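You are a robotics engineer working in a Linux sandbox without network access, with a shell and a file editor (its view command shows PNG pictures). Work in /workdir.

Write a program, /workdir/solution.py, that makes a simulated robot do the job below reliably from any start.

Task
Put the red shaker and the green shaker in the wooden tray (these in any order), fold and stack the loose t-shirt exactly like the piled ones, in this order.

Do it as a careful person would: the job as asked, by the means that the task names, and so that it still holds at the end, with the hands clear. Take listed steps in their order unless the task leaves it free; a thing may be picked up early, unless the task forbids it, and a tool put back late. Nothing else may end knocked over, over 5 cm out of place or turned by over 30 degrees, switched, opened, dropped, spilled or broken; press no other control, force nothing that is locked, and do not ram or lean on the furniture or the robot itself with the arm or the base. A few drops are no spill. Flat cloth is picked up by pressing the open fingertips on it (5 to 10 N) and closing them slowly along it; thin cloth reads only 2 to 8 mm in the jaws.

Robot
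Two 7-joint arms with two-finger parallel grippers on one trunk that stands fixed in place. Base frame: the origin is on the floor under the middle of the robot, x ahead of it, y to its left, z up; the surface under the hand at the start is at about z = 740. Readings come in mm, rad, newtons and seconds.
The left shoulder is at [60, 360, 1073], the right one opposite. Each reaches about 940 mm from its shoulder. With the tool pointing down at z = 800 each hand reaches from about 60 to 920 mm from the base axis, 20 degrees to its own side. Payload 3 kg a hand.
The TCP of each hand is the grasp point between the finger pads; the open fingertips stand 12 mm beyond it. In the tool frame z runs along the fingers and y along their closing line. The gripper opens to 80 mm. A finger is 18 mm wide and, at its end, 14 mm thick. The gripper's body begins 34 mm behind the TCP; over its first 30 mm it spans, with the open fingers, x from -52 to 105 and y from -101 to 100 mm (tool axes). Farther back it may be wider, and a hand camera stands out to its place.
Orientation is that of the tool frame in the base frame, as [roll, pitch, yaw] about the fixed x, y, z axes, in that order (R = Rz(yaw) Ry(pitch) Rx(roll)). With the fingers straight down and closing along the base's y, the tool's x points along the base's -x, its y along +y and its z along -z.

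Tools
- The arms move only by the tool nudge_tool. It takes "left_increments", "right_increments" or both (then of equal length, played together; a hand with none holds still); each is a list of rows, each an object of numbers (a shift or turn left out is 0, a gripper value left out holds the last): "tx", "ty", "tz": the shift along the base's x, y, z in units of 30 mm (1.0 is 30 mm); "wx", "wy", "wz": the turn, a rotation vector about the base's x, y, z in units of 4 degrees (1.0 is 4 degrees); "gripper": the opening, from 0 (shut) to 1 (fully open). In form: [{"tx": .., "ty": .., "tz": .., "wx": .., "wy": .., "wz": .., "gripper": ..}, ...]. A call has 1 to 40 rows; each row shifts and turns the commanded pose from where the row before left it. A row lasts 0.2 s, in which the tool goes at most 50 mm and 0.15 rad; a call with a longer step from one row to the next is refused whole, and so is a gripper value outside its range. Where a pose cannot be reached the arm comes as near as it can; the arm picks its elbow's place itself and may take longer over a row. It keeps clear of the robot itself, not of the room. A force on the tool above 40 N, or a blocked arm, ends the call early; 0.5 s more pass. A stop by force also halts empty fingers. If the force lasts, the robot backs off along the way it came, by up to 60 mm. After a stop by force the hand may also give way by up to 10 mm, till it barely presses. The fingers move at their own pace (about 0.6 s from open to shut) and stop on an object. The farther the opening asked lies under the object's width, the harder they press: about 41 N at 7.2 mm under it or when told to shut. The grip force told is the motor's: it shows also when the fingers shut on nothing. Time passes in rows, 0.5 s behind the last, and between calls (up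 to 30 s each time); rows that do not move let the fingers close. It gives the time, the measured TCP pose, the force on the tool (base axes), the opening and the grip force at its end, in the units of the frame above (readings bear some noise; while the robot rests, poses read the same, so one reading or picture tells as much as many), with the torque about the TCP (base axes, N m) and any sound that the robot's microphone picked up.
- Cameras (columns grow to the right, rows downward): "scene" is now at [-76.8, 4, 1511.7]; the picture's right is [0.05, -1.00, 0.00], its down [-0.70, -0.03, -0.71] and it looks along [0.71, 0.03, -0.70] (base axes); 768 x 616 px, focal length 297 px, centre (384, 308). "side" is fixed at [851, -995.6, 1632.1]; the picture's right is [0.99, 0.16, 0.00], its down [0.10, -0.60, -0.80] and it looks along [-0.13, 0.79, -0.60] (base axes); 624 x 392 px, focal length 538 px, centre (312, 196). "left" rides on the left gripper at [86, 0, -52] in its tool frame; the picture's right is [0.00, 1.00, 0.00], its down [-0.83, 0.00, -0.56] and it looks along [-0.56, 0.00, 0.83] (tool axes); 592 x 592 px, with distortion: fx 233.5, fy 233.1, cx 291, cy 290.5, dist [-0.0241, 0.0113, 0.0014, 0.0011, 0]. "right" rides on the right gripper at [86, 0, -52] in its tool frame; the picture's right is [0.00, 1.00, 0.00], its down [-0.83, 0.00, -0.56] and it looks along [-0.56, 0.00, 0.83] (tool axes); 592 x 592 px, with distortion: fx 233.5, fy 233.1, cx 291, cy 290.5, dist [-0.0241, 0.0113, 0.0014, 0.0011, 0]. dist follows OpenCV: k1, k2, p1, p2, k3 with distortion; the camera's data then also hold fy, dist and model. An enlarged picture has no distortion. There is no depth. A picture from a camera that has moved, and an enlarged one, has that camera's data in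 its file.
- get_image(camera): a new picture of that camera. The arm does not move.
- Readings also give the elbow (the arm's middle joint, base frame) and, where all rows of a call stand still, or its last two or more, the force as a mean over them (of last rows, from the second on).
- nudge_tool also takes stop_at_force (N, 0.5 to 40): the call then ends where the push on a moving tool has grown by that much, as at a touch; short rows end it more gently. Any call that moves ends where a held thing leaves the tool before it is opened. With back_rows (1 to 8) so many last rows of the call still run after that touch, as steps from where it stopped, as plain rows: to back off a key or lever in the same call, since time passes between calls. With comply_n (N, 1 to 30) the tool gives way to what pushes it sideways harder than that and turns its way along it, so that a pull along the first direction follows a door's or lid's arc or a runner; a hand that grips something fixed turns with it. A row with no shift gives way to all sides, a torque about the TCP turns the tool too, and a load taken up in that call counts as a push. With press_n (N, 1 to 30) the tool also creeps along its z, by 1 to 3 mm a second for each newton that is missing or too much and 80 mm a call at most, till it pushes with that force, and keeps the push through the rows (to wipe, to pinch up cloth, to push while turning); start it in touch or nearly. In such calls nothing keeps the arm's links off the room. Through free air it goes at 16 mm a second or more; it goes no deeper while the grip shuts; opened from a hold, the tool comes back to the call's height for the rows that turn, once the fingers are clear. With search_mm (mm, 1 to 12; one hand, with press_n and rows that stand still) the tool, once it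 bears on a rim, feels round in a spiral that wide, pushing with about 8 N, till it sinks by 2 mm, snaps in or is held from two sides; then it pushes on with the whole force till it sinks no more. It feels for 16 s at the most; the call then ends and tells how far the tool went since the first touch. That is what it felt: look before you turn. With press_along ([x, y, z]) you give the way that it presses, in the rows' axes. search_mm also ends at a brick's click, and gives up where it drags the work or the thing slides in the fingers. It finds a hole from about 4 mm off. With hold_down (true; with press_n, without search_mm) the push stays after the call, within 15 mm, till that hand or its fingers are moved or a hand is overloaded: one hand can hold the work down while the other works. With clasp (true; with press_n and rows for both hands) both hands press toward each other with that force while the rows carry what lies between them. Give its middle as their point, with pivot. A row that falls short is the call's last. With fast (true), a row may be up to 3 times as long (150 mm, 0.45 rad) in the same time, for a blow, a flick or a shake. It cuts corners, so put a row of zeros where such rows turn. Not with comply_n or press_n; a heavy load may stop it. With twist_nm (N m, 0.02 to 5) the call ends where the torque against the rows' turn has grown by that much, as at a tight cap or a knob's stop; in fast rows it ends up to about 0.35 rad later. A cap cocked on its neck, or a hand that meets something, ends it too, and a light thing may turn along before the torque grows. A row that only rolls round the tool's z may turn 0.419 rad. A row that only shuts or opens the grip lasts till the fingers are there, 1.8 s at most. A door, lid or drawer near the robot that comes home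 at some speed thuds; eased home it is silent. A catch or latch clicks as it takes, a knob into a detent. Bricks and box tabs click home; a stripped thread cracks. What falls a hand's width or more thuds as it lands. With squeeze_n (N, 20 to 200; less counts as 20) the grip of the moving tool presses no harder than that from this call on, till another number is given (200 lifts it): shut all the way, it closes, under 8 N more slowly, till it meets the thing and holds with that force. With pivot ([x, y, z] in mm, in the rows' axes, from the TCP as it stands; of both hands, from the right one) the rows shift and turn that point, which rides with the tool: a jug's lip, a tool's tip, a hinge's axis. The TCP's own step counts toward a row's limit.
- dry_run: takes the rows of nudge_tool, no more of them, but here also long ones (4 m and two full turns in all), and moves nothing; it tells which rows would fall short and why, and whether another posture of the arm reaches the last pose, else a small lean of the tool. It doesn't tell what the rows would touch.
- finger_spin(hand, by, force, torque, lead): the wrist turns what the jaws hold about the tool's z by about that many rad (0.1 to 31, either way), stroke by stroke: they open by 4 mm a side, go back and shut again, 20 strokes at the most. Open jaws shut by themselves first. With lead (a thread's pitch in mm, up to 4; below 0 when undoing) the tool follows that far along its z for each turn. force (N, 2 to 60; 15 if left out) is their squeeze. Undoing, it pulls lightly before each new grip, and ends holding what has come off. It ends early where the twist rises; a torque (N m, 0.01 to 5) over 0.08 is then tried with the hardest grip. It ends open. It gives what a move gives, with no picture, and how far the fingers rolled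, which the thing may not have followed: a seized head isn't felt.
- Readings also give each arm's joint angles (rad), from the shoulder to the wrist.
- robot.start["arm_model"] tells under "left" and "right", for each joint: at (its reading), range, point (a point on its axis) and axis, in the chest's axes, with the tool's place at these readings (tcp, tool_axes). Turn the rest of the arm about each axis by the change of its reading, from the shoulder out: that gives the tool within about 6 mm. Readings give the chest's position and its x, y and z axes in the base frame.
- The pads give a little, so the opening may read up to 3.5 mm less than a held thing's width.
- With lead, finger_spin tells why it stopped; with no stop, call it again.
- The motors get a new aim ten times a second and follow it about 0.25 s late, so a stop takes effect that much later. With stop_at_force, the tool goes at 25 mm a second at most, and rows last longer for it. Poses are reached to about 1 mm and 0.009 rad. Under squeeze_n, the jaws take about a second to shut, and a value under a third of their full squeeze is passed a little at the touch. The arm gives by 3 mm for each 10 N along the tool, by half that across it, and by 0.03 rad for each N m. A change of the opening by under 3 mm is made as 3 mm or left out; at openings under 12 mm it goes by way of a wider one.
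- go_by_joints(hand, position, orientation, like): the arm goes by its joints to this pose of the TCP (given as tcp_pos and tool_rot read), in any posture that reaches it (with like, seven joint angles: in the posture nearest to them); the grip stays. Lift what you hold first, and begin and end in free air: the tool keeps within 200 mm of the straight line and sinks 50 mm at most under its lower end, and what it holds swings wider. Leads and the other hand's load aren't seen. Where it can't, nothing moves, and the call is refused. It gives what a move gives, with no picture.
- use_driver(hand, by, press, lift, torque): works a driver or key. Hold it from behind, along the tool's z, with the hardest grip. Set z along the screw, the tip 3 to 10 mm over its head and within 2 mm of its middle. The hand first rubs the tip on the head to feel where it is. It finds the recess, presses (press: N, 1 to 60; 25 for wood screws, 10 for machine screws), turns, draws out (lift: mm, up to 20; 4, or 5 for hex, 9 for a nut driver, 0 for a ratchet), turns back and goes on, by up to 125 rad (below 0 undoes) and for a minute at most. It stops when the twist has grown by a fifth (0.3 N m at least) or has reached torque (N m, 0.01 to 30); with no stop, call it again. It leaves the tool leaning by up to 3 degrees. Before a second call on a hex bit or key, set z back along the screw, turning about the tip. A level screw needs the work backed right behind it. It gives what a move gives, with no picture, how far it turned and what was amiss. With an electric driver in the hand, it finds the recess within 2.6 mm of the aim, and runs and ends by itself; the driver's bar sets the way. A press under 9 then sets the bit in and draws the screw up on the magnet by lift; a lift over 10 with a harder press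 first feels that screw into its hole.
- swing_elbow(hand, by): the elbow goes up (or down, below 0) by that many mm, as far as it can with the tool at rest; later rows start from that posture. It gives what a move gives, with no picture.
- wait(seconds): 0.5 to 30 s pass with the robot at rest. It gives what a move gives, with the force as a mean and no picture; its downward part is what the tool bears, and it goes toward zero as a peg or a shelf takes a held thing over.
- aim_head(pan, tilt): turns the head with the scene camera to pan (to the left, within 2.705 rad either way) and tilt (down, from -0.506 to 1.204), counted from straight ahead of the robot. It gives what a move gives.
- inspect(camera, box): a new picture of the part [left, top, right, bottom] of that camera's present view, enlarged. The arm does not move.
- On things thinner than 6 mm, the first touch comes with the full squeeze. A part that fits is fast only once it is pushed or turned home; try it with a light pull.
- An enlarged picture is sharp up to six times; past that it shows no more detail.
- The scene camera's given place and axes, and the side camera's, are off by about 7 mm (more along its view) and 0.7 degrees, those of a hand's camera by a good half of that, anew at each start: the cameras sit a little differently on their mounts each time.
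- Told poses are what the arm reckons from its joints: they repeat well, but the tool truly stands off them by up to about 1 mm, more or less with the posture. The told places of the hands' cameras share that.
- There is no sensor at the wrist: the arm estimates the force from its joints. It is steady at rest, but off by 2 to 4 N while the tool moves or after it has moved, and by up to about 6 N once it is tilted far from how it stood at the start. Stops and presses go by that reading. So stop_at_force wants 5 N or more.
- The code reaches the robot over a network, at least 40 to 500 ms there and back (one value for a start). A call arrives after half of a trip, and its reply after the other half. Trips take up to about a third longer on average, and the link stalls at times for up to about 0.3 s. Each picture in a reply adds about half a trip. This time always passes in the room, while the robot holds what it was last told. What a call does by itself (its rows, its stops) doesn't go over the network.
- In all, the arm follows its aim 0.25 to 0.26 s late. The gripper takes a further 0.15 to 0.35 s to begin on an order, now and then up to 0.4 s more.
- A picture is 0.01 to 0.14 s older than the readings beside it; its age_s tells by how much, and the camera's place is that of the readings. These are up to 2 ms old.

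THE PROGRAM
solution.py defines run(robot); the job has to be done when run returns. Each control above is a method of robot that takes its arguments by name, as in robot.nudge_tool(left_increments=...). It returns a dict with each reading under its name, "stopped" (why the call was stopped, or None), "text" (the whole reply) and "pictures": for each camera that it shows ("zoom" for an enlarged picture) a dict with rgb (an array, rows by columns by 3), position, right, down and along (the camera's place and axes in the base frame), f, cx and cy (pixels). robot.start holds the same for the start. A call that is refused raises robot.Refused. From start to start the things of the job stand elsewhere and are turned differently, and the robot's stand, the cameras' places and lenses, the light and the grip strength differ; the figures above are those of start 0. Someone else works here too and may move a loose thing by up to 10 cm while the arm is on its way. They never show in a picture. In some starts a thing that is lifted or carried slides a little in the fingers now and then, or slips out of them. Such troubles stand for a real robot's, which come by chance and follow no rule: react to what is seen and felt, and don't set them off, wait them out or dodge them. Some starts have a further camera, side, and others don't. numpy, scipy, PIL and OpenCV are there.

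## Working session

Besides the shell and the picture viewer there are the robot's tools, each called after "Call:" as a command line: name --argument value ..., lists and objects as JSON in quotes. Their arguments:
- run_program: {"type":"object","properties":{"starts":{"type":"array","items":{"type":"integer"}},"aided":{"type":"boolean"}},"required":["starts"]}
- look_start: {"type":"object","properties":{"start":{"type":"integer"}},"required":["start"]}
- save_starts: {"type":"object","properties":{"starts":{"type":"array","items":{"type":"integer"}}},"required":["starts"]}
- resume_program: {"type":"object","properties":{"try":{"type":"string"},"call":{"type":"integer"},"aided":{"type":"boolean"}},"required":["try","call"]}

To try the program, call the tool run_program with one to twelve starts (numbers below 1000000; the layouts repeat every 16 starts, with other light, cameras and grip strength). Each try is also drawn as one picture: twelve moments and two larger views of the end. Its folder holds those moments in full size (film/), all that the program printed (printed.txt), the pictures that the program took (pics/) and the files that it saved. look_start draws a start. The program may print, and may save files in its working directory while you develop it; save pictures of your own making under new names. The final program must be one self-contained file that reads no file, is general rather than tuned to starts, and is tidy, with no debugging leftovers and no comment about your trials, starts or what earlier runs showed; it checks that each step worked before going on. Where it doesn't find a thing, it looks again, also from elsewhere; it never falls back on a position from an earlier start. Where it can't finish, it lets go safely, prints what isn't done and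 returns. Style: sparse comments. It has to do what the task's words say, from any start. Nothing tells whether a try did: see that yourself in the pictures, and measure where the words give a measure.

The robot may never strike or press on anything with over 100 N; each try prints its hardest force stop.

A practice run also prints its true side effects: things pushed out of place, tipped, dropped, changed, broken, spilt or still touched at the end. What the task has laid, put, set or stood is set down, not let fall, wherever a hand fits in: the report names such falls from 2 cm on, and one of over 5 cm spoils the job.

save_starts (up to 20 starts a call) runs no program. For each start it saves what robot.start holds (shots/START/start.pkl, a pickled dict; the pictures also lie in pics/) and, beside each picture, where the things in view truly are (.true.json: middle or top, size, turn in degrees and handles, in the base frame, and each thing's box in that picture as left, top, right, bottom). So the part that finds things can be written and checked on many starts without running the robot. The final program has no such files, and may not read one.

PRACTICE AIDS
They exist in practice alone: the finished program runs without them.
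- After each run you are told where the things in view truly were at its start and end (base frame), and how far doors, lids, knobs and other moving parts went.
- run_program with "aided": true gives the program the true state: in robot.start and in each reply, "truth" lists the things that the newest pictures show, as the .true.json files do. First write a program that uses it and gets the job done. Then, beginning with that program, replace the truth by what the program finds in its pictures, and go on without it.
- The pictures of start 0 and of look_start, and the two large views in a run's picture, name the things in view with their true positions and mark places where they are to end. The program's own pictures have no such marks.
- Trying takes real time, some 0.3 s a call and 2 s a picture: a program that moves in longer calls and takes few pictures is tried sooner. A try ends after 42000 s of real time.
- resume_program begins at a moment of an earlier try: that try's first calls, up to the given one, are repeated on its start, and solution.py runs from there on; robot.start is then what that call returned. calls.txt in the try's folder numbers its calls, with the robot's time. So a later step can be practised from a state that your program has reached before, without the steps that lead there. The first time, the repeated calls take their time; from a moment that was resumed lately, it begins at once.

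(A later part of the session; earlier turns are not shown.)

```bash
cd /workdir; cat src/a_core.py src/a2_calib.py src/b_shakers.py
```

```text
"""Puts two egg shakers in a tray, then spreads, folds and stacks a t-shirt."""
import copy
import itertools
import math
import re
import pickle, time, traceback  # DEV

import cv2
import numpy as np
from scipy import ndimage, optimize, spatial
from scipy.spatial.transform import Rotation

HANDS = ('left', 'right')
SIDE = {'left': 1.0, 'right': -1.0}
OTHER = {'left': 'right', 'right': 'left'}
FINGERTIP = 12.0
FULL_OPENING = 80.0
ROW_TIME, ROW_SHIFT, ROW_TURN = 0.2, 48.0, 0.145
ARM_LENGTH, HAND_LENGTH, WRIST_OFFSET = 719.0, 207.0, 88.0
COMPASS = np.array([(math.cos(a), math.sin(a)) for a in np.linspace(0, 2 * math.pi, 48, endpoint=False)])
HAND_CAMERA = (86.0, 0.0, -52.0)
HAND_HULL = np.array([(x, y, z) for x in (-52, 0, 45) for y in (-101, -50, 0, 50, 101) for z in (-34, -110)]
                     + [(x, y, z) for x, z in ((85, -34), (108, -50), (108, -80)) for y in (-25, 25)]
                     + [(x, y, -280) for x in (-60, 60) for y in (-60, 60)], float)


class Trouble(Exception):
    """A step did not work out."""


def unit(v):
    v = np.asarray(v, float)
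    return v / max(np.linalg.norm(v), 1e-9)


def heading(angle):
    return np.array([math.cos(angle), math.sin(angle)])


def angle_of(v):
    return math.atan2(v[1], v[0])


def leftward(v):
    return np.array([-v[1], v[0]])


def wrap(angle, period=2 * math.pi):
    return (angle + period / 2) % period - period / 2


def pose(xy, z, yaw=0.0, lean=(0.0, 0.0)):
    """Fingers down, closing along y turned by yaw, then leant so that they point towards lean (rad)."""
    return np.array([xy[0], xy[1], z, yaw, lean[0], lean[1]], float)


def shifted(p, xy=(0.0, 0.0), z=0.0):
    return p + np.array([xy[0], xy[1], z, 0.0, 0.0, 0.0])


def rotation(p):
    return (Rotation.from_rotvec([p[5], -p[4], 0.0]) * Rotation.from_euler('z', p[3])
            * Rotation.from_euler('y', math.pi))


# ---------------------------------------------------------------- arms

class Arms:
    """Plays paths of poses on both arms and keeps track of what they were told."""

    def __init__(self, robot):
        self.robot = robot
        self.state = dict(robot.start)
        chest = np.array(self.state['chest position'])
        self.shoulder = {h: chest + np.array(robot.start['arm_model'][h]['point'][0]) for h in HANDS}
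        self.aim = {h: self.measured(h, 0.0) for h in HANDS}
        self.shut = dict.fromkeys(HANDS, False)
        self.mounts = {}

    def note(self, reply):
        self.state.update(reply)
        return reply

    def opening(self, hand):
        return self.state[hand + '_opening']

    def force(self, hand):
        return np.array(self.state[hand + '_wrist_force'])

    def measured(self, hand, near_yaw):
        turn = Rotation.from_euler('xyz', self.state[hand + '_tool_rot'])
        along = turn.apply([0, 0, 1])
        lean = unit(along[:2]) * math.acos(np.clip(-along[2], -1, 1))
        upright = Rotation.from_rotvec([lean[1], -lean[0], 0.0]).inv() * turn
        yaw = near_yaw + wrap(angle_of(upright.apply([-1, 0, 0])) - near_yaw)
        tcp = self.state[hand + '_tcp_pos']
        return pose(tcp, tcp[2], yaw, lean)

    def bearing(self, hand, xy):
        return angle_of(np.asarray(xy[:2]) - self.shoulder[hand][:2])

    def slack(self, hand, p):
        """By how many mm the arm is longer than it needs to be for this pose."""
        along = rotation(p).apply([0, 0, 1])
        back = self.shoulder[hand] - (p[:3] - HAND_LENGTH * along)
        wrist = back - WRIST_OFFSET * unit(back - (back @ along) * along)
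        return ARM_LENGTH - np.linalg.norm(wrist)

    def yaw_near(self, hand, xy, yaw, wanted, period=math.pi):
        """The yaw equal to the given one (modulo period) that the wrist allows, nearest to the wanted."""
        middle = self.bearing(hand, xy) - SIDE[hand] * 0.785
        options = [middle + wrap(yaw - middle, period) + k * period for k in (-1, 0, 1)]
        return min(options, key=lambda y: abs(y - wanted) + 100 * max(0.0, abs(y - middle) - 2.6))

    def plan(self, steps):
        """Cuts steps into steps of one row. A step holds poses under 'left' and 'right',
        openings (mm) under 'grip', and a 'speed' or a number of 'rows'."""
        now = {h: self.aim[h] for h in HANDS if any(h in s or h in s.get('grip', ()) for s in steps)}
        path = []
        for step in steps:
            goal = {h: step.get(h, p) for h, p in now.items()}
            shift = max(np.linalg.norm(goal[h][:3] - p[:3]) for h, p in now.items())
            per_row = min(ROW_SHIFT, step.get('speed', math.inf) * ROW_TIME)
            count = max(step.get('rows', 1), math.ceil(shift / per_row - 1e-6))
            count = max(count, math.ceil(max(np.abs(goal[h] - p)[3:].max() for h, p in now.items()) / ROW_TURN - 1e-6))
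            while max(self.row_turn(p, goal[h], count) for h, p in now.items()) > ROW_TURN + 0.003:
                count += 1
            for k in range(1, count + 1):
                path.append({h: p + (goal[h] - p) * k / count for h, p in now.items()})
            path[-count]['grip'] = step.get('grip', {})
            now = goal
        return path

    def rows(self, path):
        rows = {}
        for hand in (h for h in HANDS if h in path[0]):
            poses = [self.aim[hand]] + [step[hand] for step in path]
            rows[hand + '_increments'] = [self.row(a, b) for a, b in zip(poses, poses[1:])]
            for row, step in zip(rows[hand + '_increments'], path):
                if hand in step.get('grip', ()):
                    row['gripper'] = min(1.0, step['grip'][hand] / FULL_OPENING)
        return rows

    def feasible(self, *steps):
        try:
            text = self.robot.dry_run(**self.rows(self.plan(steps)[:40]))['text']
        except self.robot.Refused:
            return False
        log('dry', text[:300])  # DEV
        return 'short by' not in text

    def arrived(self, hand, p, within=5.0):
        found = self.measured(hand, p[3])
        return np.linalg.norm(found[:3] - p[:3]) < within and np.abs(found[3:] - p[3:]).max() < within / 50

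    def play(self, *steps, **options):
        """Gives the reason if the robot stopped on the way. Past a row that falls short, it goes on."""
        path = self.plan(steps)
        while path:
            lead = self.plan(path[:1])
            part = (lead + path[1:])[:40]
            reply = self.note(self.robot.nudge_tool(**self.rows(part), **options))
            short = re.search(r'as far as the arm can: rows? (\d+)', reply['text'])
            done = min(int(short.group(1)), len(part)) if short else len(part)
            for step in part[:done]:
                self.shut.update({h: opening == 0 for h, opening in step.get('grip', {}).items()})
            for hand in (h for h in HANDS if h in part[0]):
                told = part[done - 1][hand]
                if short or reply['stopped'] or np.abs(told - self.measured(hand, told[3]))[:3].max() > 6: log(hand, 'told', told, 'off', self.measured(hand, told[3]) - told, (reply['stopped'] or '')[:110], [l[60:] for l in reply['text'].split('\n') if 'reach' in l and hand in l[:6]])  # DEV
                astray = short or reply['stopped'] or 'press_n' in options or not self.arrived(hand, told, 3)
                self.aim[hand] = self.measured(hand, told[3]) if astray else told
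            if reply['stopped']:
                return reply['stopped']
            path = path[max(1, done - len(lead) + 1):]
        return None

    def posture(self, hand, p, splay):
        """Roughly the joint angles for a pose with the elbow up, swung outward by splay."""
        bearing, reach = self.bearing(hand, p), np.linalg.norm(p[:2] - self.shoulder[hand][:2])
        upright = [-SIDE[hand] * bearing, np.interp(reach, [360, 800], [-0.6, 0.8]), 0.0,
                   np.interp(reach, [360, 560, 800], [2.5, 2.1, 1.0]), 0.0, 1.1, SIDE[hand] * (p[3] - bearing)]
        return upright + splay * np.array([1.15, 0.0, -1.0, 0.0, -0.65, 0.0, 0.55])

    def travel(self, hand, p, splay=0.0):
        """Goes to a pose in free air by the joints, which leaves them room for the moves that follow."""
        try:
            self.note(self.robot.go_by_joints(hand=hand, position=p[:3].tolist(),
                                              orientation=rotation(p).as_euler('xyz').tolist(),
                                              like=self.posture(hand, p, splay).tolist()))
        except self.robot.Refused as e:
            log('travel refused', hand, p, e)  # DEV
            self.play({hand: p})
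            return
        log('travel', hand, p, np.array(self.state[hand + '_joint angles']), self.state['stopped'] or '', self.measured(hand, p[3]) - p)  # DEV
        self.aim[hand] = p if self.arrived(hand, p, 3) else self.measured(hand, p[3])

    @staticmethod
    def row(a, b):
        turn = np.degrees((rotation(b) * rotation(a).inv()).as_rotvec()) / 4
        values = [*((b[:3] - a[:3]) / 30), *turn]
        return {k: float(v) for k, v in zip(('tx', 'ty', 'tz', 'wx', 'wy', 'wz'), values) if abs(v) > 1e-7}

    @staticmethod
    def row_turn(a, b, count):
        turns = [rotation(a + (b - a) * k / count) for k in range(count + 1)]
        return max((q * p.inv()).magnitude() for p, q in zip(turns, turns[1:]))

    def picture(self, camera, box=None):
        if box is None:
            reply = self.robot.get_image(camera=camera)
        else:
            reply = self.robot.inspect(camera=camera, box=[int(round(v)) for v in box])
        data = self.note(reply)['pictures'][camera if box is None else 'zoom']
        keep(self, data, camera)  # DEV
        return Picture(data).corrected(self.mounts.get(camera, np.zeros(6)))


# ---------------------------------------------------------------- pictures

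class Picture:
    """A camera picture with its geometry and its colours, balanced on the grey things in it."""

    def __init__(self, data):
        self.rgb = np.asarray(data['rgb'])
        self.origin = np.array(data['position'], float)
        self.axes = np.array([data['right'], data['down'], data['along']], float)
        self.focal = np.array([data['f'], data.get('fy', data['f'])], float)
        self.centre = np.array([data['cx'], data['cy']], float)
        self.dist = np.array(data.get('dist', [0.0] * 5), float)
        self.size = np.array(self.rgb.shape[1::-1])
        level = np.log(cv2.GaussianBlur(self.rgb.astype(np.float32), (0, 0), 0.8) + 6)
        warm, blueless = level[..., 0] - level[..., 1], level[..., 1] - level[..., 2]
        grey = (np.hypot(warm, blueless) < 0.22) & (self.rgb.max(2) < 235) & (self.rgb.min(2) > 30)
        if grey.sum() > 500:
            warm, blueless = warm - np.median(warm[grey]), blueless - np.median(blueless[grey])
        self.warm, self.blueless, self.light = warm, blueless, level.mean(2)

    def corrected(self, error):
        picture = copy.copy(self)
        picture.origin = self.origin + error[:3] @ self.axes
        picture.axes = Rotation.from_rotvec(error[3:]).as_matrix() @ self.axes
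        return picture

    def upright(self):
        """The same picture in a frame in which a plane that faces the robot is level: x up, z towards the robot."""
        turn, picture = np.array([[0, 0, -1], [0, 1, 0], [1, 0, 0]]), copy.copy(self)
        picture.origin, picture.axes = self.origin @ turn, self.axes @ turn
        return picture

    def colour(self, name):
        a, b = self.warm, self.blueless
        if name == 'red':
            return (a > 0.55) & (b < 0.5 * a - 0.05)
        if name == 'green':
            return (a < -0.25) & (b > 0.15)
        if name == 'yellow':
            glare = np.interp(self.rgb[..., 1], [190, 215, 238, 250], [0.33, 0.22, 0.2, 0.09])
            return (b - a > glare) & (a > -0.1) & (self.rgb[..., 2] < 228)
        if name == 'print':
            return (a > 0.33) & (b < a + 0.05)
        if name == 'brown':
            return (a > 0.16) & (a < 0.8) & (b > 0.04) & (b < 1.3 * a + 0.1)
        return np.hypot(a, b) < 0.17

    def bend(self, q):
        k1, k2, p1, p2, k3 = self.dist
        x, y = q[..., 0], q[..., 1]
        r = np.minimum(x * x + y * y, 4.0)
        return np.stack([x * k + 2 * p1 * x * y + p2 * (r + 2 * x * x),
                         y * k + p1 * (r + 2 * y * y) + 2 * p2 * x * y], -1)

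    def project(self, points):
        local = (np.asarray(points, float) - self.origin) @ self.axes.T
        return self.bend(local[..., :2] / np.maximum(local[..., 2:], 1e-3)) * self.focal + self.centre

    def rays(self, pixels):
        bent = (np.asarray(pixels, float) - self.centre) / self.focal
        q = bent.copy()
        for _ in range(5):
            q += bent - self.bend(q)
        return np.concatenate([q, np.ones_like(q[..., :1])], -1) @ self.axes

    def on_level(self, pixels, z):
        rays = self.rays(pixels)
        reach = (z - self.origin[2]) / np.minimum(rays[..., 2:], -1e-3)
        return self.origin[:2] + rays[..., :2] * reach

    def onto_level(self, points, z):
        """Where points in space seem to lie on the level z."""
        away = np.asarray(points, float) - self.origin
        return self.origin[:2] + away[..., :2] * (z - self.origin[2]) / away[..., 2:]

    def box_round(self, points):
        pixels = self.project(points)
        return [*np.clip(pixels.min(0), 0, self.size - 9), *np.clip(pixels.max(0), 8, self.size - 1)]

    def blobs(self, mask, z, least=20):
        """The outlines of a mask's patches, in the picture and on the level z."""
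        mask = cv2.morphologyEx(mask.astype(np.uint8), cv2.MORPH_OPEN, np.ones((3, 3), np.uint8))
        found = cv2.findContours(mask, cv2.RETR_EXTERNAL, cv2.CHAIN_APPROX_NONE)[0]
        return [Blob(self, c[:, 0], z) for c in found if cv2.contourArea(c) >= least]


class Blob:
    def __init__(self, picture, pixels, z):
        self.picture, self.pixels, self.z = picture, pixels, z
        self.outline = picture.on_level(pixels, z)
        points = self.outline.astype(np.float32)
        moments = cv2.moments(points)
        self.area = max(abs(moments['m00']), 1e-6)
        self.centre = np.array([moments['m10'], moments['m01']]) / (moments['m00'] or 1e-6)
        self.solidity = self.area / max(cv2.contourArea(cv2.convexHull(points)), 1e-6)
        self.whole = bool(pixels.min() > 0 and (pixels.max(0) < picture.size - 1).all())

    def filled(self):
        mask = np.zeros(self.picture.rgb.shape[:2], np.uint8)
        return cv2.fillPoly(mask, [self.pixels], 1)

    def share_inside(self, mask):
        hull = cv2.fillPoly(np.zeros(mask.shape, np.uint8), [cv2.convexHull(self.pixels)], 1)
        return mask[hull > 0].mean()

    def share_around(self, mask):
        inner = cv2.dilate(self.filled(), np.ones((7, 7), np.uint8))
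        return mask[cv2.dilate(inner, np.ones((7, 7), np.uint8)) > inner].mean()

    def misfit(self, points):
        """By how much the hull of points in space seems to stand out from the outline, all round."""
        return (self.picture.onto_level(points, self.z) @ COMPASS.T).max(0) - (self.outline @ COMPASS.T).max(0)

    def fit(self, model, guess):
        """Fits the hull of model(parameters) to the outline; gives them and the misfit."""
        result = optimize.least_squares(lambda v: self.misfit(model(v)), guess, loss='soft_l1', f_scale=1.5,
                                        max_nfev=40)
        return result.x, float(np.sqrt(np.mean(result.fun ** 2)))


def placed(local, xy, angle, z=0.0):
    """Points given along and across a direction, put at xy."""
    local = np.asarray(local, float)
    world = local.copy()
    world[..., :2] = xy + local[..., :1] * heading(angle) + local[..., 1:2] * leftward(heading(angle))
    world[..., 2:] += z
    return world


def relative(points, xy, angle):
    away = np.asarray(points, float)[..., :2] - xy
    return np.stack([away @ heading(angle), away @ leftward(heading(angle))], -1)


# ---------------------------------------------------------------- camera calibration

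class Grid:
    """A map of a level surface, x along its rows' index and y along its columns'."""

    def __init__(self, low, high, cell):
        self.low, self.cell = np.asarray(low, float), cell
        self.shape = tuple(np.ceil((np.asarray(high) - low) / cell).astype(int))
        self.xy = self.place(np.stack(np.indices(self.shape), -1))

    def place(self, index):
        return self.low + np.asarray(index) * self.cell

    def index(self, xy):
        return (np.asarray(xy)[..., :2] - self.low) / self.cell

    def points(self, z):
        return np.dstack([self.xy, np.full(self.shape, z)])

    def sample(self, picture, image, z):
        pixels = picture.project(self.points(z)).astype(np.float32)
        return cv2.remap(image.astype(np.float32), pixels[..., 0], pixels[..., 1], cv2.INTER_LINEAR)

    def at(self, image, xy, outside=0.0):
        index = np.moveaxis(self.index(xy), -1, 0)
        return ndimage.map_coordinates(image, index, np.float32, order=1, cval=outside)

    def fill(self, polygon):
        corners = np.round(self.index(polygon)[:, ::-1] * 16).astype(np.int32)
        return cv2.fillPoly(np.zeros(self.shape, np.uint8), [corners], 1, shift=4) > 0


def texture_map(picture, grid, z, on_hand):
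    """The picture's fine texture seen from above, and where it can be trusted."""
    usable = np.ones(picture.light.shape, np.float32)
    if on_hand:
        usable[int(picture.centre[1] + 0.22 * picture.focal[1]):] = 0
    away = grid.points(z) - picture.origin
    steep = -away[..., 2] > 0.5 * np.linalg.norm(away, axis=-1)
    valid = (grid.sample(picture, usable, z) > 0.99) & steep & (away @ picture.axes[2] > 50)
    light = grid.sample(picture, picture.light, z)
    fine = cv2.GaussianBlur(light, (0, 0), 0.8) - cv2.GaussianBlur(light, (0, 0), 4)
    return fine, cv2.erode(valid.astype(np.uint8), np.ones((31, 31), np.uint8), borderValue=0)


def matches(grid, first, second, search, half=12):
    """Places of the same small patches in two texture maps."""
    (a, valid_a), (b, valid_b) = first, second
    both = valid_a & valid_b
    rim = half + search + 1
    both[:rim] = both[-rim:] = both[:, :rim] = both[:, -rim:] = 0
    corners = cv2.goodFeaturesToTrack(np.tanh(a * 25), 70, 0.02, 14, mask=both, blockSize=9)
    pairs = []
    for j, i in [] if corners is None else corners[:, 0].astype(int):
        patch = a[i - half:i + half + 1, j - half:j + half + 1]
        area = b[i - rim + 1:i + rim, j - rim + 1:j + rim]
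        score = cv2.matchTemplate(area, patch, cv2.TM_CCOEFF_NORMED)
        k, m = np.unravel_index(score.argmax(), score.shape)
        if score[k, m] < 0.7 or not (0 < k < 2 * search and 0 < m < 2 * search):
            continue
        lines = score[k - 1:k + 2, m], score[k, m - 1:m + 2]
        fraction = [0.5 * (s[0] - s[2]) / min(s[0] - 2 * s[1] + s[2], -1e-6) for s in lines]
        pairs.append([grid.place([i, j]), grid.place(np.array([i + k, j + m]) - search + fraction)])
    return np.array(pairs).reshape(-1, 2, 2)


def sight_lines(views, grid, table, search):
    """Pairs of views, and the rays (in each camera's own axes) along which they see the same patch."""
    maps = [texture_map(p, grid, table, name in HANDS) for name, p in views]
    which, local = [], []
    for i in range(len(views)):
        for j in range(i):
            for pair in matches(grid, maps[i], maps[j], search):
                which.append((i, j))
                local.append([views[k][1].axes @ unit(np.append(xy, table) - views[k][1].origin)
                              for k, xy in zip((i, j), pair)])
    return np.array(which), np.array(local)


def calibrate(views, grid, table):
    """Each camera's mounting error (mm and rad, in its own axes), from rays that have to meet."""
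    names = sorted({name for name, _ in views})
    spread = np.array([[3.0, 3.0, 4.0, 0.006, 0.006, 0.006] if n in HANDS else [7, 7, 10, 0.012, 0.012, 0.012]
                       for n in names])

    def mounts(v):
        return dict(zip(names, v.reshape(-1, 6) * spread))

    def corrected(v):
        return [(name, p.corrected(mounts(v)[name])) for name, p in views]

    def gaps(v):
        pictures = [p for _, p in corrected(v)]
        origins, axes = np.array([p.origin for p in pictures])[which], np.array([p.axes for p in pictures])[which]
        rays = np.einsum('nki,nkij->nkj', local, axes)
        hits = origins[..., :2] + rays[..., :2] * (table - origins[..., 2:]) / rays[..., 2:]
        across = np.cross(rays[:, 0], rays[:, 1])
        across /= np.linalg.norm(across, axis=1, keepdims=True)
        return np.sum((origins[:, 0] - origins[:, 1]) * across, 1), hits[:, 0] - hits[:, 1]

    def residuals(v):
        gap, offset = gaps(v)
        return np.concatenate([meet * gap / 1.5, (flat[:, None] * offset / 2).ravel(), v])

    v = np.zeros(spread.size)
    for search, scales in ((34, ((10, 0), (6, 0), (3, 0), (1.5, 0), (1, 6), (1, 3))),
                           (16, ((3, 0), (1.5, 6), (1, 3), (0.7, 2), (0.7, 1.2), (0.7, 1.2)))):
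        which, local = sight_lines(corrected(v), grid, table, search)
        for scale, level in scales if len(which) >= 40 else ():
            gap, offset = gaps(v)
            meet = 1 / (1 + (gap / scale) ** 2)
            flat = 1 / (1 + np.sum(offset ** 2, 1) / level ** 2) if level else np.zeros(len(gap))
            v = optimize.least_squares(residuals, v, max_nfev=4).x
    gap, offset = gaps(v); log('calib', len(gap), 'meet', (np.abs(gap) < 1).sum(), 'flat', (np.linalg.norm(offset, axis=1) < 1.5).sum(), v)  # DEV
    return mounts(v)

# ---------------------------------------------------------------- shakers

EGG_RADIUS, EGG_HALF_LENGTH, EGG_GRIP_ABOVE = 21.0, 27.5, 4.0
TRAY_HEIGHT, TRAY_WALL = 35.0, 5.0
BALL = np.array([[math.cos(a), math.sin(a) * math.cos(b), math.sin(a) * math.sin(b)]
                 for a in np.linspace(0, math.pi, 17) for b in np.linspace(0, 2 * math.pi, 24, endpoint=False)])


def find_egg(picture, colour, table, near=None):
    """The patch of that colour which has a shaker's size and does not lie on cloth."""
    best, best_cost = None, 1.0
    yellow = picture.colour('yellow')
    for blob in picture.blobs(picture.colour(colour), table + EGG_RADIUS):
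        slant = -unit(np.append(blob.centre, blob.z) - picture.origin)[2]
        size = blob.area * slant / (math.pi * EGG_RADIUS * (EGG_RADIUS + EGG_HALF_LENGTH) / 2)
        if not (0.3 < size < 1.6 and blob.whole and slant > 0.4) or blob.share_around(yellow) > 0.5:
            continue
        on_table = blob.share_around(picture.colour('grey') | picture.colour('brown') | yellow)
        cost = abs(math.log(size)) * 0.6 + 2 * (1 - blob.solidity) + (1 - on_table)
        if near is not None:
            cost += max(0.0, np.linalg.norm(blob.centre - near) - 130) / 200
        if cost < best_cost:
            best, best_cost = blob, cost
    return best


def fit_egg(blob):
    """The middle of a lying egg's thickest part and the direction of its long axis."""
    def model(v):
        points = BALL * [EGG_HALF_LENGTH, EGG_RADIUS, EGG_RADIUS] * v[3]
        points[:, 0] += v[4] * (np.abs(points[:, 0]) / EGG_HALF_LENGTH - 1)
        return placed(points, v[:2], v[2], blob.z)

    v, _ = min((blob.fit(model, [*blob.centre, a, 1.0, 0.0]) for a in (0.0, 1.05, 2.1)), key=lambda r: r[1])
    return v[:2] - 0.5 * np.clip(v[4], -4, 4) * heading(v[2]), v[2]


class Tray:
    def __init__(self, blob, table):
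        corner = 14.0
        arcs = np.array([heading(a) for a in np.linspace(0.01, 2 * math.pi + 0.01, 32, endpoint=False)])

        def model(v):
            rings = [np.sign(arcs) * (v[3:5] - corner - inset) + corner * arcs for inset in (0.0, 4.0)]
            points = [np.column_stack([r, np.full(len(r), z)]) for r, z in zip(rings, (TRAY_HEIGHT, 0.0))]
            return placed(np.vstack(points), v[:2], v[2], table)

        centre, sides, degrees = cv2.minAreaRect(blob.outline.astype(np.float32))
        v, self.misfit = blob.fit(model, [*centre, math.radians(degrees), sides[0] / 2, sides[1] / 2])
        self.centre, self.angle, self.half = v[:2], v[2], v[3:5]
        if self.half[0] < self.half[1]:
            self.angle, self.half = self.angle + math.pi / 2, self.half[::-1]

    def room(self, points):
        """How far points lie inside the walls."""
        return (self.half - TRAY_WALL - np.abs(relative(points, self.centre, self.angle))).min(-1)


def find_tray(picture, table, near=None):
    grey, brown = picture.colour('grey'), picture.colour('brown')
    mask = brown | picture.colour('red') | picture.colour('green')
    mask = cv2.morphologyEx(mask.astype(np.uint8), cv2.MORPH_CLOSE, np.ones((5, 5), np.uint8))
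    trays = []
    for blob in picture.blobs(mask, table + TRAY_HEIGHT, least=100):
        if not (9000 < blob.area < 36000 and blob.solidity > 0.8 and blob.whole):
            continue
        if near is not None and np.linalg.norm(blob.centre - near) > 220:
            continue
        if blob.share_inside(brown) > 0.45 and blob.share_around(grey) > 0.55:
            trays.append(Tray(blob, table))
    trays = [t for t in trays if t.misfit < 5 and t.half[1] > 35]
    return min(trays, key=lambda t: t.misfit, default=None)


def egg_releases(bench, hand, tray, other):
    """Poses for setting an egg down in the tray, those first that leave it and the fingers most room."""
    arms = bench.arms
    ring = np.array([heading(a) for a in np.linspace(0, 2 * math.pi, 16, endpoint=False)])
    fingers = [(u, s * v) for u in (-13, 0, 13) for v in (24, 41) for s in (-1, 1)]
    footprint = np.vstack([ring * [EGG_HALF_LENGTH, EGG_RADIUS], 9 * ring[::4], fingers])
    grid = np.stack(np.meshgrid(np.arange(-48, 49, 3.0), np.arange(-30, 31, 3.0)), -1).reshape(-1, 2)
    offsets = placed(grid, np.zeros(2), tray.angle)
    outward = arms.bearing(hand, tray.centre)
    farther = offsets @ heading(outward)
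    options = []
    for way in outward + np.radians(np.arange(-90, 91, 7.5)):
        points = tray.centre + offsets[:, None] + placed(footprint, np.zeros(2), way)
        room = tray.room(points).min(1)
        if other is None:
            score = np.minimum(room, 5) + 0.12 * np.abs(grid[:, 0]) + 0.06 * farther
        else:
            apart = np.linalg.norm(points - other, axis=-1).min(1) - EGG_RADIUS - 3
            score = np.minimum(np.minimum(room, 6), 0.5 * apart + 2) + 0.02 * (room + apart)
        for degrees, camera_up in ((0, False), (8, False), (15, False), (20, True), (25, True), (30, True), (35, True)):
            if degrees and abs(way - outward) > 1.1 or camera_up and SIDE[hand] * (outward - way) > 0.14:
                continue
            lean = math.radians(degrees)
            resting = TRAY_WALL + math.hypot(EGG_RADIUS * math.cos(lean), EGG_HALF_LENGTH * math.sin(lean))
            p = pose(tray.centre - EGG_GRIP_ABOVE * math.sin(lean) * heading(way), 0.0,
                     way - camera_up * SIDE[hand] * math.pi, lean * heading(way))
            hull = rotation(p).apply(HAND_HULL)
            p[2] = bench.table + max(resting + 2 + EGG_GRIP_ABOVE * math.cos(lean), TRAY_HEIGHT + 3 - hull[:, 2].min())
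            possible = (arms.slack(hand, p) - farther > 4) & (p[0] + offsets[:, 0] + hull[:, 0].max() < bench.back)
            value = np.where(possible, score - 3 * lean - 0.5 * abs(way - outward), -np.inf)
            if value.max() > -12:
                options.append((value.max(), shifted(p, offsets[value.argmax()])))
    return [p for _, p in sorted(options, key=lambda o: -o[0])]
```

```bash
cd /workdir; cat src/c_bench.py src/d_shape.py
```

```text
# ---------------------------------------------------------------- the work place

TABLE_THICKNESS, SILL_ROOM = 25.0, 65.0


class Bench:
    """The table and what is on it, as the robot has seen and felt it."""

    def __init__(self, robot):
        self.arms = Arms(robot)
        CLOCK[0] = self.arms  # DEV
        self.table = 740.0
        self.touch = {}
        self.pile_seen = self.middle = self.front = self.back = self.clear = None

    def parked(self, hand):
        return pose((330.0, 600.0 * SIDE[hand]), self.table + 380)

    def park(self):
        arms = self.arms
        if any(np.abs(arms.aim[h] - self.parked(h)).max() > 0.01 for h in HANDS):
            low = [h for h in HANDS if arms.aim[h][2] < self.table + 170]
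            rise = [{h: shifted(arms.aim[h], z=self.table + 170 - arms.aim[h][2]) for h in low}] if low else []
            arms.play(*rise, {h: self.parked(h) for h in HANDS})
        for hand in HANDS:
            elbow_aside = -0.9 < arms.state[hand + '_joint angles'][2] < -0.05
            if not (elbow_aside and arms.arrived(hand, self.parked(hand), 25)):
                arms.travel(hand, self.parked(hand), splay=0.35)

    def overview(self, left=520):
        """An enlarged head-camera picture of the working part of the table."""
        corners = [[*(self.middle + [dx, dy]), self.table] for dx in (-230, 400) for dy in (-400, left)]
        return self.arms.picture('scene', self.head_view.box_round(corners))

    def garments(self, picture):
        """The pile, which shows a print and is compact, and the loose shirt."""
        cloth = [b for b in picture.blobs(picture.colour('yellow'), self.table + 35, 100)
                 if 18000 < b.area < 250000 and b.share_around(picture.colour('grey')) > 0.4]
        printed = [b for b in cloth if b.solidity > 0.75 and b.share_inside(picture.colour('print')) > 0.03]
        pile = max(printed, key=lambda b: b.solidity, default=None)
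        loose = max((b for b in cloth if b is not pile), key=lambda b: b.area, default=None)
        return pile, loose

    def survey(self):
        """Turns the head to the work, calibrates the cameras, maps the free table and feels its height."""
        arms = self.arms
        self.park()
        for pan in (None, 0.0, 0.5, -0.5):
            if pan is not None:
                arms.note(arms.robot.aim_head(pan=pan, tilt=0.8))
            pile, loose = self.garments(arms.picture('scene', [150, 150, 618, 470]))
            if pile and loose:
                break
        else:
            raise Trouble('the pile and the loose t-shirt were not found')
        self.pile_seen, self.middle = pile.centre, (pile.centre + loose.centre) / 2
        arms.note(arms.robot.aim_head(pan=angle_of(self.middle + 100), tilt=0.8))
        self.head_view = arms.picture('scene')
        views = [('scene', self.overview())]
        for dx, dy, z, yaw, lean_x, lean_y in ((-90, 250, 250, 0, 0, 0), (-110, 230, 270, -0.7, -0.35, 0),
                                               (-30, 240, 210, -1.4, 0, 0.35), (30, 260, 260, -2.8, 0.3, 0)):
            arms.play({h: pose(self.middle + [dx, dy * SIDE[h]], self.table + z, yaw * SIDE[h],
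                               (lean_x, lean_y * SIDE[h])) for h in HANDS}, {'rows': 1})
            views += [(h, arms.picture(h)) for h in HANDS]
        arms.mounts = calibrate(views, Grid(self.middle - [320, 620], self.middle + [480, 780], 2.0), self.table)
        picture = views[0][1].corrected(arms.mounts['scene'])
        self.find_edges(picture)
        self.map_table(picture)
        for hand in HANDS:
            if not any(self.feel_table(hand, self.middle + [-60, aside * SIDE[hand]]) for aside in (100, 300, -100)):
                raise Trouble('the table top was not felt')
        log(self.touch)  # DEV

    def find_edges(self, picture):
        """The table's near edge, and how far the hands may go towards the wall and its sill."""
        grid = Grid(self.middle - [330, 100], self.middle + [620, 350], 2.0)
        x = grid.xy[:, 0, 0]
        floor = grid.sample(picture, picture.colour('brown'), self.table).mean(1) > 0.5
        foot = x[floor & (x < self.middle[0])].max(initial=x[0])
        self.front = foot + (foot - picture.origin[0]) * TABLE_THICKNESS / (picture.origin[2] - self.table)
        light = cv2.GaussianBlur(grid.sample(picture, picture.light, self.table), (0, 0), 1.5)
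        step = np.median(np.gradient(light, axis=0), 1)
        step = np.abs(step - ndimage.median_filter(step, 21)) * (x > self.front + 480) * (x < self.front + 680)
        self.back = x[np.argmax(step > 0.6 * step.max())] - SILL_ROOM
        log('front', self.front, 'back', self.back)  # DEV

    def map_table(self, picture):
        """How far each place of the table lies from things and edges."""
        grid = self.grid = Grid(self.middle - [330, 520], self.middle + [520, 800], 3.0)
        grey = grid.sample(picture, picture.colour('grey'), self.table) > 0.5
        light = cv2.GaussianBlur(grid.sample(picture, picture.light, self.table), (0, 0), 1.2)
        smooth = np.hypot(*np.gradient(light)) < 0.045
        labels, _ = ndimage.label(ndimage.binary_opening(grey & smooth, iterations=4))
        near = np.linalg.norm(grid.xy - self.middle, axis=-1) < 200
        bare = labels == np.bincount(labels[near & (labels > 0)]).argmax()
        specks, _ = ndimage.label(~bare)
        bare |= np.bincount(specks.ravel())[specks] < 80
        self.bare = bare
        self.clear = ndimage.distance_transform_edt(bare) * grid.cell
        cv2.imwrite('bare.png', bare[::-1, ::-1].astype(np.uint8) * 255)  # DEV

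    def free_spot(self, hands, wanted):
        """A bare place near the wanted one that these hands reach."""
        xy = self.grid.xy
        beyond = np.max([np.linalg.norm(xy - self.arms.shoulder[h][:2], axis=-1) for h in hands], 0) - 750
        score = np.minimum(self.clear, 95) - 0.1 * np.linalg.norm(xy - wanted, axis=-1) - 2 * np.maximum(beyond, 0)
        return xy[np.unravel_index(score.argmax(), score.shape)]

    def feel_table(self, hand, near):
        """Finds the told height at which this hand's fingertips just touch the table."""
        arms = self.arms
        xy = self.free_spot([hand], near)
        level = self.table + FINGERTIP
        arms.play({hand: pose(xy, level + 150), OTHER[hand]: self.parked(OTHER[hand]), 'grip': {hand: 30}},
                  {hand: pose(xy, level + 12)}, {'rows': 1})
        touched = arms.play({hand: pose(xy, level - 15), 'speed': 8}, stop_at_force=8)
        self.touch[hand] = arms.aim[hand][2]
        arms.play({hand: pose(xy, level + 150)})
        return touched and abs(self.touch[hand] - level) < 6

    def leant(self, hand, p, most=0.4, slack=10.0):
        """The pose, leant away from the shoulder as far as the reach asks for."""
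        outward = heading(self.arms.bearing(hand, p))
        for lean in np.arange(0, most + 0.01, 0.025):
            q = np.append(p[:4], p[4:] + lean * outward)
            if self.arms.slack(hand, q) >= slack:
                break
        return q


class ShakerStep:
    def __init__(self, bench):
        self.bench, self.arms = bench, bench.arms
        self.tray = None

    def look(self):
        """Where the shakers are, from the head or else from above with either hand."""
        bench, arms = self.bench, self.arms
        bench.park()
        eggs, tray = {}, None
        for camera, spot in (('scene', None), ('right', (60, -120)), ('left', (60, 200)), ('right', (120, -260))):
            if spot is None:
                picture = bench.overview()
                bench.map_table(picture)
            else:
                above = bench.leant(camera, pose(bench.middle + spot, bench.table + 300))
                arms.play({camera: above, OTHER[camera]: bench.parked(OTHER[camera]), 'grip': {camera: FULL_OPENING}})
                picture = arms.picture(camera)
            tray = tray or find_tray(picture, bench.table)
            for colour in ('red', 'green'):
                blob = find_egg(picture, colour, bench.table)
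                if blob is not None and colour not in eggs:
                    eggs[colour] = blob.centre
            if tray and len(eggs) == 2:
                break
        self.tray = tray or self.tray
        if self.tray is None:
            raise Trouble('the tray was not found')
        return eggs

    def run(self):
        """Gives the shakers that are not in the tray at the end."""
        for attempt in range(11):
            eggs = self.look()
            inside = [c for c, xy in eggs.items() if self.tray.room(xy) > -8]
            outside = sorted(set(eggs) - set(inside), key=lambda c: np.linalg.norm(eggs[c] - self.tray.centre))
            log('eggs', eggs, 'tray', self.tray.centre, self.tray.angle, 'inside', inside)  # DEV
            if not outside or attempt == 10:
                return [c for c in ('red', 'green') if c not in inside]
            self.move(outside[0], eggs[outside[0]], inside[0] if inside else None, eggs)

    def move(self, colour, xy, inside, eggs):
        bench, arms = self.bench, self.arms
        filler = min(HANDS, key=lambda h: np.linalg.norm(self.tray.centre - arms.shoulder[h][:2]))
        grasp = pose(xy, bench.table + EGG_RADIUS)
        direct = arms.slack(filler, grasp) > -25 or arms.slack(filler, grasp) > arms.slack(OTHER[filler], grasp)
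        hand = filler if direct else OTHER[filler]
        other = eggs[inside] if inside else None
        releases = egg_releases(bench, filler, self.tray, other)
        if not releases:
            raise Trouble('the tray is out of reach')
        if not self.pick(hand, colour, xy, releases[0][3] if direct else 0.0):
            return
        if direct:
            for release in self.aim_at_tray(hand, releases[0], inside, other)[:4]:
                if not self.holding(hand) or self.set_down(hand, release):
                    return
        self.put_down((xy + self.tray.centre) / 2)

    def holding(self, hand):
        return self.arms.shut[hand] and 30 < self.arms.opening(hand) < 58

    def put_down(self, near=None):
        """Sets what a hand still holds on a bare place that both hands reach."""
        bench = self.bench
        for hand in HANDS:
            for xy in (bench.middle if near is None else near, bench.middle - [100, 0], bench.middle + [-100, 200]):
                if self.holding(hand):
                    spot = bench.free_spot(HANDS, xy)
                    self.set_down(hand, pose(spot, bench.table + EGG_RADIUS + EGG_GRIP_ABOVE + 1,
                                             self.arms.yaw_near(hand, spot, 0.0, 0.0)))

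    def pick(self, hand, colour, xy, yaw):
        bench, arms = self.bench, self.arms
        above = bench.leant(hand, pose(xy, bench.table + 150))
        arms.play({hand: above, OTHER[hand]: bench.parked(OTHER[hand]), 'grip': {hand: FULL_OPENING}})
        grasp = None
        for _ in range(5):
            blob = find_egg(arms.picture(hand), colour, bench.table, xy)
            if blob is None:
                return False
            seen, axis = fit_egg(blob)
            settled = grasp is not None and np.linalg.norm(seen - xy) < 8 and abs(wrap(axis - yaw, math.pi)) < 0.3
            xy, yaw = seen, arms.yaw_near(hand, seen, axis, yaw)
            grasp = bench.leant(hand, pose(xy, bench.table + EGG_RADIUS + EGG_GRIP_ABOVE, yaw))
            if xy[0] + rotation(grasp).apply(HAND_HULL)[:, 0].max() > bench.back:
                yaw = grasp[3] = arms.yaw_near(hand, seen, axis, 0.0)
            grasp[:3] = np.append(xy, blob.z) - EGG_GRIP_ABOVE * rotation(grasp).apply([0, 0, 1])
            grasp[2] = max(grasp[2], bench.table + 15 + 46 * abs(rotation(grasp).apply([0, 1, 0])[2]))
            log('egg', colour, xy, axis, grasp)  # DEV
            if settled:
                break
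            arms.play({hand: shifted(grasp, z=95)})
        arms.play({hand: shifted(grasp, z=45), 'grip': {hand: 64}}, {hand: grasp, 'speed': 70})
        if not arms.arrived(hand, grasp, 8):
            return False
        arms.play({'grip': {hand: 0}}, {'rows': 2}, squeeze_n=25)
        log('gripped', arms.opening(hand), arms.state[hand + '_finger_force'])  # DEV
        if not self.holding(hand):
            arms.play({'grip': {hand: 64}})
            return False
        arms.play({hand: shifted(grasp, z=30), 'speed': 80}, {hand: shifted(grasp, z=85), 'speed': 150})
        return self.holding(hand)

    def aim_at_tray(self, hand, release, inside, other):
        """Carries the shaker to the tray and looks again where there is room in it."""
        bench, arms = self.bench, self.arms
        outward = arms.bearing(hand, release)
        camera_up = abs(release[3] - outward) > 1.8
        # The held shaker hides what lies on the side away from the camera.
        for short, height in ((135, 135), (250, 165)) if camera_up else ((30, 170), (-30, 220)):
            view = pose(self.tray.centre - short * heading(outward), bench.table + height,
                        outward - camera_up * SIDE[hand] * 3.0, (0.5 if camera_up else 0.35) * heading(outward))
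            arms.play({hand: bench.leant(hand, view), 'speed': 200})
            if not self.holding(hand):
                return []
            picture = arms.picture(hand)
            tray = find_tray(picture, bench.table, self.tray.centre)
            if tray is not None and np.abs(tray.half - self.tray.half).max() < 5:
                self.tray = tray
                break
            log('tray not seen well from the hand', tray and tray.half, self.tray.half)  # DEV
        blob = inside and find_egg(picture, inside, bench.table + TRAY_WALL, self.tray.centre)
        log('tray', self.tray.centre, self.tray.angle, self.tray.half, 'other', blob.centre if blob else other)  # DEV
        return egg_releases(bench, hand, self.tray, blob.centre if blob else other)

    def set_down(self, hand, release):
        """Opens the fingers only where the shaker is down; gives whether it let go."""
        arms = self.arms
        over = shifted(release, z=self.bench.table + 95 - release[2])
        way = [{hand: over, 'speed': 200}, {hand: shifted(release, z=42), 'speed': 80}]
        if not arms.feasible(*way, {hand: release}):
            return False
        if not arms.play(*way) and self.holding(hand):
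            arms.play({hand: release}, stop_at_force=7)
        log('release', release, 'at', arms.aim[hand] - release, arms.force(hand), arms.opening(hand))  # DEV
        down = arms.arrived(hand, release, 9)
        if down:
            arms.play({'grip': {hand: arms.opening(hand) + 9}}, {'rows': 2}, squeeze_n=200)
        arms.play({hand: shifted(arms.aim[hand], z=45), 'speed': 70}, {hand: over})
        return down


# ---------------------------------------------------------------- the shirt's shape

# One half of the flat shirt: along its axis from the hem, and sideways.
HEM, ARMPIT, CUFF, SLEEVE, SHOULDER, NECK = (0, 155), (240, 157), (228, 191), (305, 254), (380, 142), (432, 53)
HALF_PATTERN = np.array([HEM, ARMPIT, CUFF, SLEEVE, SHOULDER, NECK, (420, 22)], float)
PATTERN = np.vstack([HALF_PATTERN, HALF_PATTERN[::-1] * [1, -1]])
PRINT_MIDDLE, COLLAR_RISE, PILE_HALF = (260.0, 0.0), 12.0, (100.0, 90.0)
STEP = 5.0


def resampled(polygon, step=STEP):
    """Evenly spaced points round a polygon, and their outward normals."""
    closed = np.vstack([polygon, polygon[:1]])
    along = np.append(0, np.cumsum(np.linalg.norm(np.diff(closed, axis=0), axis=1)))
    points = np.column_stack([np.interp(np.arange(0, along[-1], step), along, c) for c in closed.T])
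    if cv2.contourArea(points.astype(np.float32), oriented=True) < 0:
        points = points[::-1]
    tangents = np.roll(points, -2, 0) - np.roll(points, 2, 0)
    return points, tangents[:, ::-1] * [1, -1] / np.maximum(np.linalg.norm(tangents, axis=1, keepdims=True), 1e-6)


def tidied(mask):
    return ndimage.binary_closing(ndimage.binary_opening(mask, iterations=2), iterations=3)


def silhouette(grid, mask, printed):
    """The largest patch of a mask of cloth; None if it is too small for a shirt."""
    labels, _ = ndimage.label(mask)
    areas = np.bincount(labels[mask], minlength=1) * grid.cell ** 2
    return Silhouette(grid, ndimage.binary_fill_holes(labels == areas.argmax()), printed) if areas.max() > 4000 else None


class Silhouette:
    """A patch of cloth, and where the print shows in it."""

    def __init__(self, grid, mask, printed):
        printed = grid.xy[ndimage.binary_opening(printed & mask)]
        self.grid, self.mask, self.printed = grid, mask, printed if len(printed) > 30 else printed[:0]
        contour = max(cv2.findContours(mask.astype(np.uint8), cv2.RETR_EXTERNAL, cv2.CHAIN_APPROX_NONE)[0], key=len)
        outline = ndimage.gaussian_filter1d(grid.place(contour[:, 0, ::-1]), 1.2, axis=0, mode='wrap')
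        self.points, self.normals = resampled(outline)
        self.points += self.normals * grid.cell / 2
        self.tree = spatial.cKDTree(np.hstack([self.points, 22 * self.normals]))
        self.area = mask.sum() * grid.cell ** 2
        self.centre = grid.xy[mask].mean(0)

    def tips(self):
        """The corners and lobes of the outline, each with the way that it points."""
        span = 7
        chords = self.points - (np.roll(self.points, span, 0) + np.roll(self.points, -span, 0)) / 2
        bulge = np.sum(chords * self.normals, 1)
        peaks = (bulge > 8) & (bulge == ndimage.maximum_filter1d(bulge, 11, mode='wrap'))
        return [(self.points[k], unit(chords[k])) for k in np.flatnonzero(peaks)]


def shoulder_line(sideways):
    return np.interp(abs(sideways), [NECK[1], SHOULDER[1]], [NECK[0], SHOULDER[0]])


def folded_half(hem, shoulder):
    """Half the outline once the side is folded in, so far from the axis at the hem and at the shoulder."""
    return np.array([(0, hem), (shoulder_line(shoulder), shoulder), *HALF_PATTERN[-2:]], float)


def joined(left_half, right_half):
    return np.vstack([left_half, right_half[::-1] * [1, -1]])


class Fit:
    """A flat outline, or its part round a point, laid where its edges run along the silhouette's."""

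    def __init__(self, shape, origin, angle, outline=PATTERN, part=None):
        self.shape, self.origin, self.angle = shape, np.array(origin, float), angle
        self.points, self.normals = resampled(outline)
        tolerances = (16, 14, 12, 10, 8, 7, 6)
        if part is not None:
            near = np.linalg.norm(self.points - part, axis=1) < 135
            self.points, self.normals, tolerances = self.points[near], self.normals[near], (32, 26, 20, *tolerances)
        for tolerance in tolerances:
            points, normals, gaps, weights = self.agreement(tolerance)
            middle = weights @ points / max(weights.sum(), 1e-9)
            arms = (points - middle) / 150
            slopes = np.column_stack([normals, arms[:, 0] * normals[:, 1] - arms[:, 1] * normals[:, 0]])
            move = np.linalg.solve(slopes.T * weights @ slopes + 0.5 * np.eye(3), slopes.T @ (weights * gaps))
            self.origin = placed(self.origin - middle, middle + move[:2], move[2] / 150)
            self.angle += move[2] / 150
        self.matched = self.agreement(12)[3]
        outline = outline.astype(np.float32)
        self.beyond = np.array([-cv2.pointPolygonTest(outline, (float(a), float(b)), True)
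                                for a, b in self.local(shape.points)])
        self.score = STEP * (self.matched.sum() - np.clip((self.beyond - 12) / 50, 0, 1).sum())
        if len(shape.printed):
            self.score += 150 - 2.5 * min(np.linalg.norm(shape.printed.mean(0) - self.place(PRINT_MIDDLE)), 100)

    def place(self, local):
        return placed(local, self.origin, self.angle)

    def local(self, points):
        return relative(points, self.origin, self.angle)

    def agreement(self, tolerance):
        points, normals = self.place(self.points), placed(self.normals, np.zeros(2), self.angle)
        unlike, nearest = self.shape.tree.query(np.hstack([points, 22 * normals]))
        gaps = np.sum((self.shape.points[nearest] - points) * normals, 1)
        return points, normals, gaps, np.exp(-0.5 * (unlike / (tolerance + 2)) ** 4)

    def seen(self, local, radius):
        """The share of the outline round this point that shows in the silhouette."""
        return self.matched[np.linalg.norm(self.points - local, axis=1) < radius].mean()

    def edge(self, axis, sign, low, high):
        """Where the silhouette ends along (0) or across (1) the pattern, between two places on the other axis."""
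        points, normals = self.local(self.shape.points), placed(self.shape.normals, np.zeros(2), -self.angle)
        chosen = (normals[:, axis] * sign > 0.5) & (points[:, 1 - axis] > low) & (points[:, 1 - axis] < high)
        return np.median(points[chosen, axis]) if chosen.any() else math.nan

    def site(self, local, radius=50):
        """Where a point near the outline lies, going by the edges next to it."""
        _, normals, gaps, weights = self.agreement(16)
        weights = weights * (np.linalg.norm(self.points - local, axis=1) < radius)
        return self.place(local) + np.linalg.solve(normals.T * weights @ normals + 0.7 * np.eye(2),
                                                   normals.T @ (weights * gaps))


def fit_pattern(shape, expected=None, cell=12.0):
    """Lets pairs of like edges vote for where the pattern lies, and refines the best places.
    Given the middle of the hem and the way to the collar, it looks only near that."""
    points, normals = resampled(PATTERN)
    grid = Grid(shape.centre - 900, shape.centre + 900, cell)
    places = []
    for angle in expected[1] + np.radians(np.arange(-18, 19, 6)) if expected else np.radians(np.arange(0, 360, 6)):
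        i, j = np.nonzero(shape.normals @ placed(normals, np.zeros(2), angle).T > 0.97)
        origins = shape.points[i] - placed(points[j], np.zeros(2), angle)
        votes = np.zeros(grid.shape)
        np.add.at(votes, tuple(np.clip(np.round(grid.index(origins)).astype(int), 0, grid.shape[0] - 1).T), 1)
        votes = ndimage.gaussian_filter(votes, 0.8)
        if expected:
            votes *= np.linalg.norm(grid.xy - expected[0], axis=-1) < 70
        peaks = np.argwhere((votes == ndimage.maximum_filter(votes, 5)) & (votes > 0.6 * votes.max()))
        places += [(votes[tuple(k)], grid.place(k), angle) for k in peaks]
    places.sort(key=lambda p: -p[0])
    return max((Fit(shape, origin, angle) for _, origin, angle in places[:70]), key=lambda f: f.score, default=None)


class Side:
    """One side of the shirt (k = 1 or -1): the pattern fitted round its corner of the hem, round its shoulder and
    round the collar, each None unless it lies flat. Once opened, the shirt may have a pleat across the chest that
    turns the shoulder about the armpit."""

    def __init__(self, fit, k, opened):
        self.fit, self.k = fit, k
        corner, armpit = np.array(HEM) * [1, k], np.array(ARMPIT) * [1, k]
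        hems = [Fit(fit.shape, fit.place((along, 0)), fit.angle, part=corner) for along in ((0, 40, -40) if opened else (0,))]
        hems = [f for f in hems if f.seen((0, k * 105), 45) > 0.75 and f.seen((60, k * 155), 60) > 0.6
                and abs(f.angle - fit.angle) < 0.35]
        nearly_flat = opened and fit.seen((0, k * 60), 55) > 0.8 and fit.seen((130, k * 155), 70) > 0.5
        self.hem = max(hems, key=lambda f: f.matched.sum(), default=fit if nearly_flat else None)
        body = self.hem if opened and self.hem else fit
        angles = body.angle - k * np.array((0.0, 0.2, 0.4, 0.6) if opened else (0.0,))
        shoulders = [Fit(fit.shape, placed(-armpit, body.place(armpit), a), a, part=(355, k * 150)) for a in angles]
        shoulders = [f for f, a in zip(shoulders, angles) if abs(f.angle - a) < 0.25 and f.seen((385, k * 135), 60) > 0.8
                     and max(f.seen((410, k * 60), 35), f.seen((295, k * 235), 45)) > 0.7]
        self.shoulder = max(shoulders, key=lambda f: f.matched.sum(), default=None)
        collar = Fit(fit.shape, fit.origin, fit.angle, part=(400, 0))
        flat = (abs(collar.angle - fit.angle) < 0.25 and collar.seen((410, k * 85), 45) > 0.75
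                and collar.seen((425, 0), 50) > 0.8)
        self.collar = collar if flat else None
        log('side', k, 'hem', len(hems), nearly_flat, 'collar %.2f %.2f' % (collar.seen((410, k * 85), 45), collar.seen((410, -k * 60), 55)), 'shoulder', len(shoulders), self.shoulder and '%.2f turn %.2f' % (self.shoulder.matched.mean(), k * (body.angle - self.shoulder.angle)))  # DEV

    def tip_near(self, local):
        xy = self.fit.place(np.array(local) * [1, self.k])
        return min((tip - 18 * way for tip, way in self.fit.shape.tips() if math.dist(tip, xy) < 100),
                   key=lambda tip: math.dist(tip, xy), default=None)

    def sleeve(self):
        if self.shoulder and self.shoulder.seen((295, self.k * 235), 45) > 0.5:
            return self.shoulder.site((303, self.k * 222))
        return self.tip_near(SLEEVE)


def printed_pixels(blob):
    return np.argwhere(blob.picture.colour('red') & (blob.filled() > 0))[:, ::-1]


class Pile:
    """The folded shirts as a box: its middle, the way that the collars point, half sizes and height."""

    def __init__(self, blobs, table):
        self.table, self.blobs = table, blobs
        prints = [printed_pixels(b) for b in blobs]

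        def marks(height):
            return np.array([b.picture.on_level(p, table + height).mean(0) for b, p in zip(blobs, prints)])

        self.height = min(np.arange(10.0, 130.0), key=lambda height: marks(height).var(0).sum())
        middle, mark = blobs[-1].centre, marks(self.height).mean(0)
        v = optimize.least_squares(lambda v: np.concatenate([b.misfit(self.corners(v[:2], v[2], v[3:])) for b in blobs]),
                                   [*middle, angle_of(middle - mark), *PILE_HALF], loss='soft_l1', f_scale=2).x
        self.centre, self.angle, self.half = v[:2], v[2], v[3:]
        self.mark = relative(mark, self.centre, self.angle)

    def corners(self, centre, angle, half):
        rim = np.sign(COMPASS + 1e-6) * (half - 14) + 14 * COMPASS
        rims = [np.column_stack([rim, np.full(len(rim), z)]) for z in (8, self.height - 6)]
        collar = [(half[0] + COLLAR_RISE, k * NECK[1], self.height - 6) for k in (-1, 1)]
        return placed(np.vstack([*rims, collar]), centre, angle, self.table)

    def outline(self):
        return self.corners(self.centre, self.angle, self.half)[:, :2]

    def follow(self, blob, least=5.0, tolerance=4.0):
        """Takes over the place of a patch that has the pile's outline, if it has been moved."""
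        if blob is not None:
            v, misfit = blob.fit(lambda v: self.corners(v[:2], v[2], self.half), [*blob.centre, self.angle])
            log('follow', v, misfit)  # DEV
            if misfit < tolerance and (np.linalg.norm(v[:2] - self.centre) > least or abs(v[2] - self.angle) > least / 120):
                self.centre, self.angle = v[:2], v[2]
```

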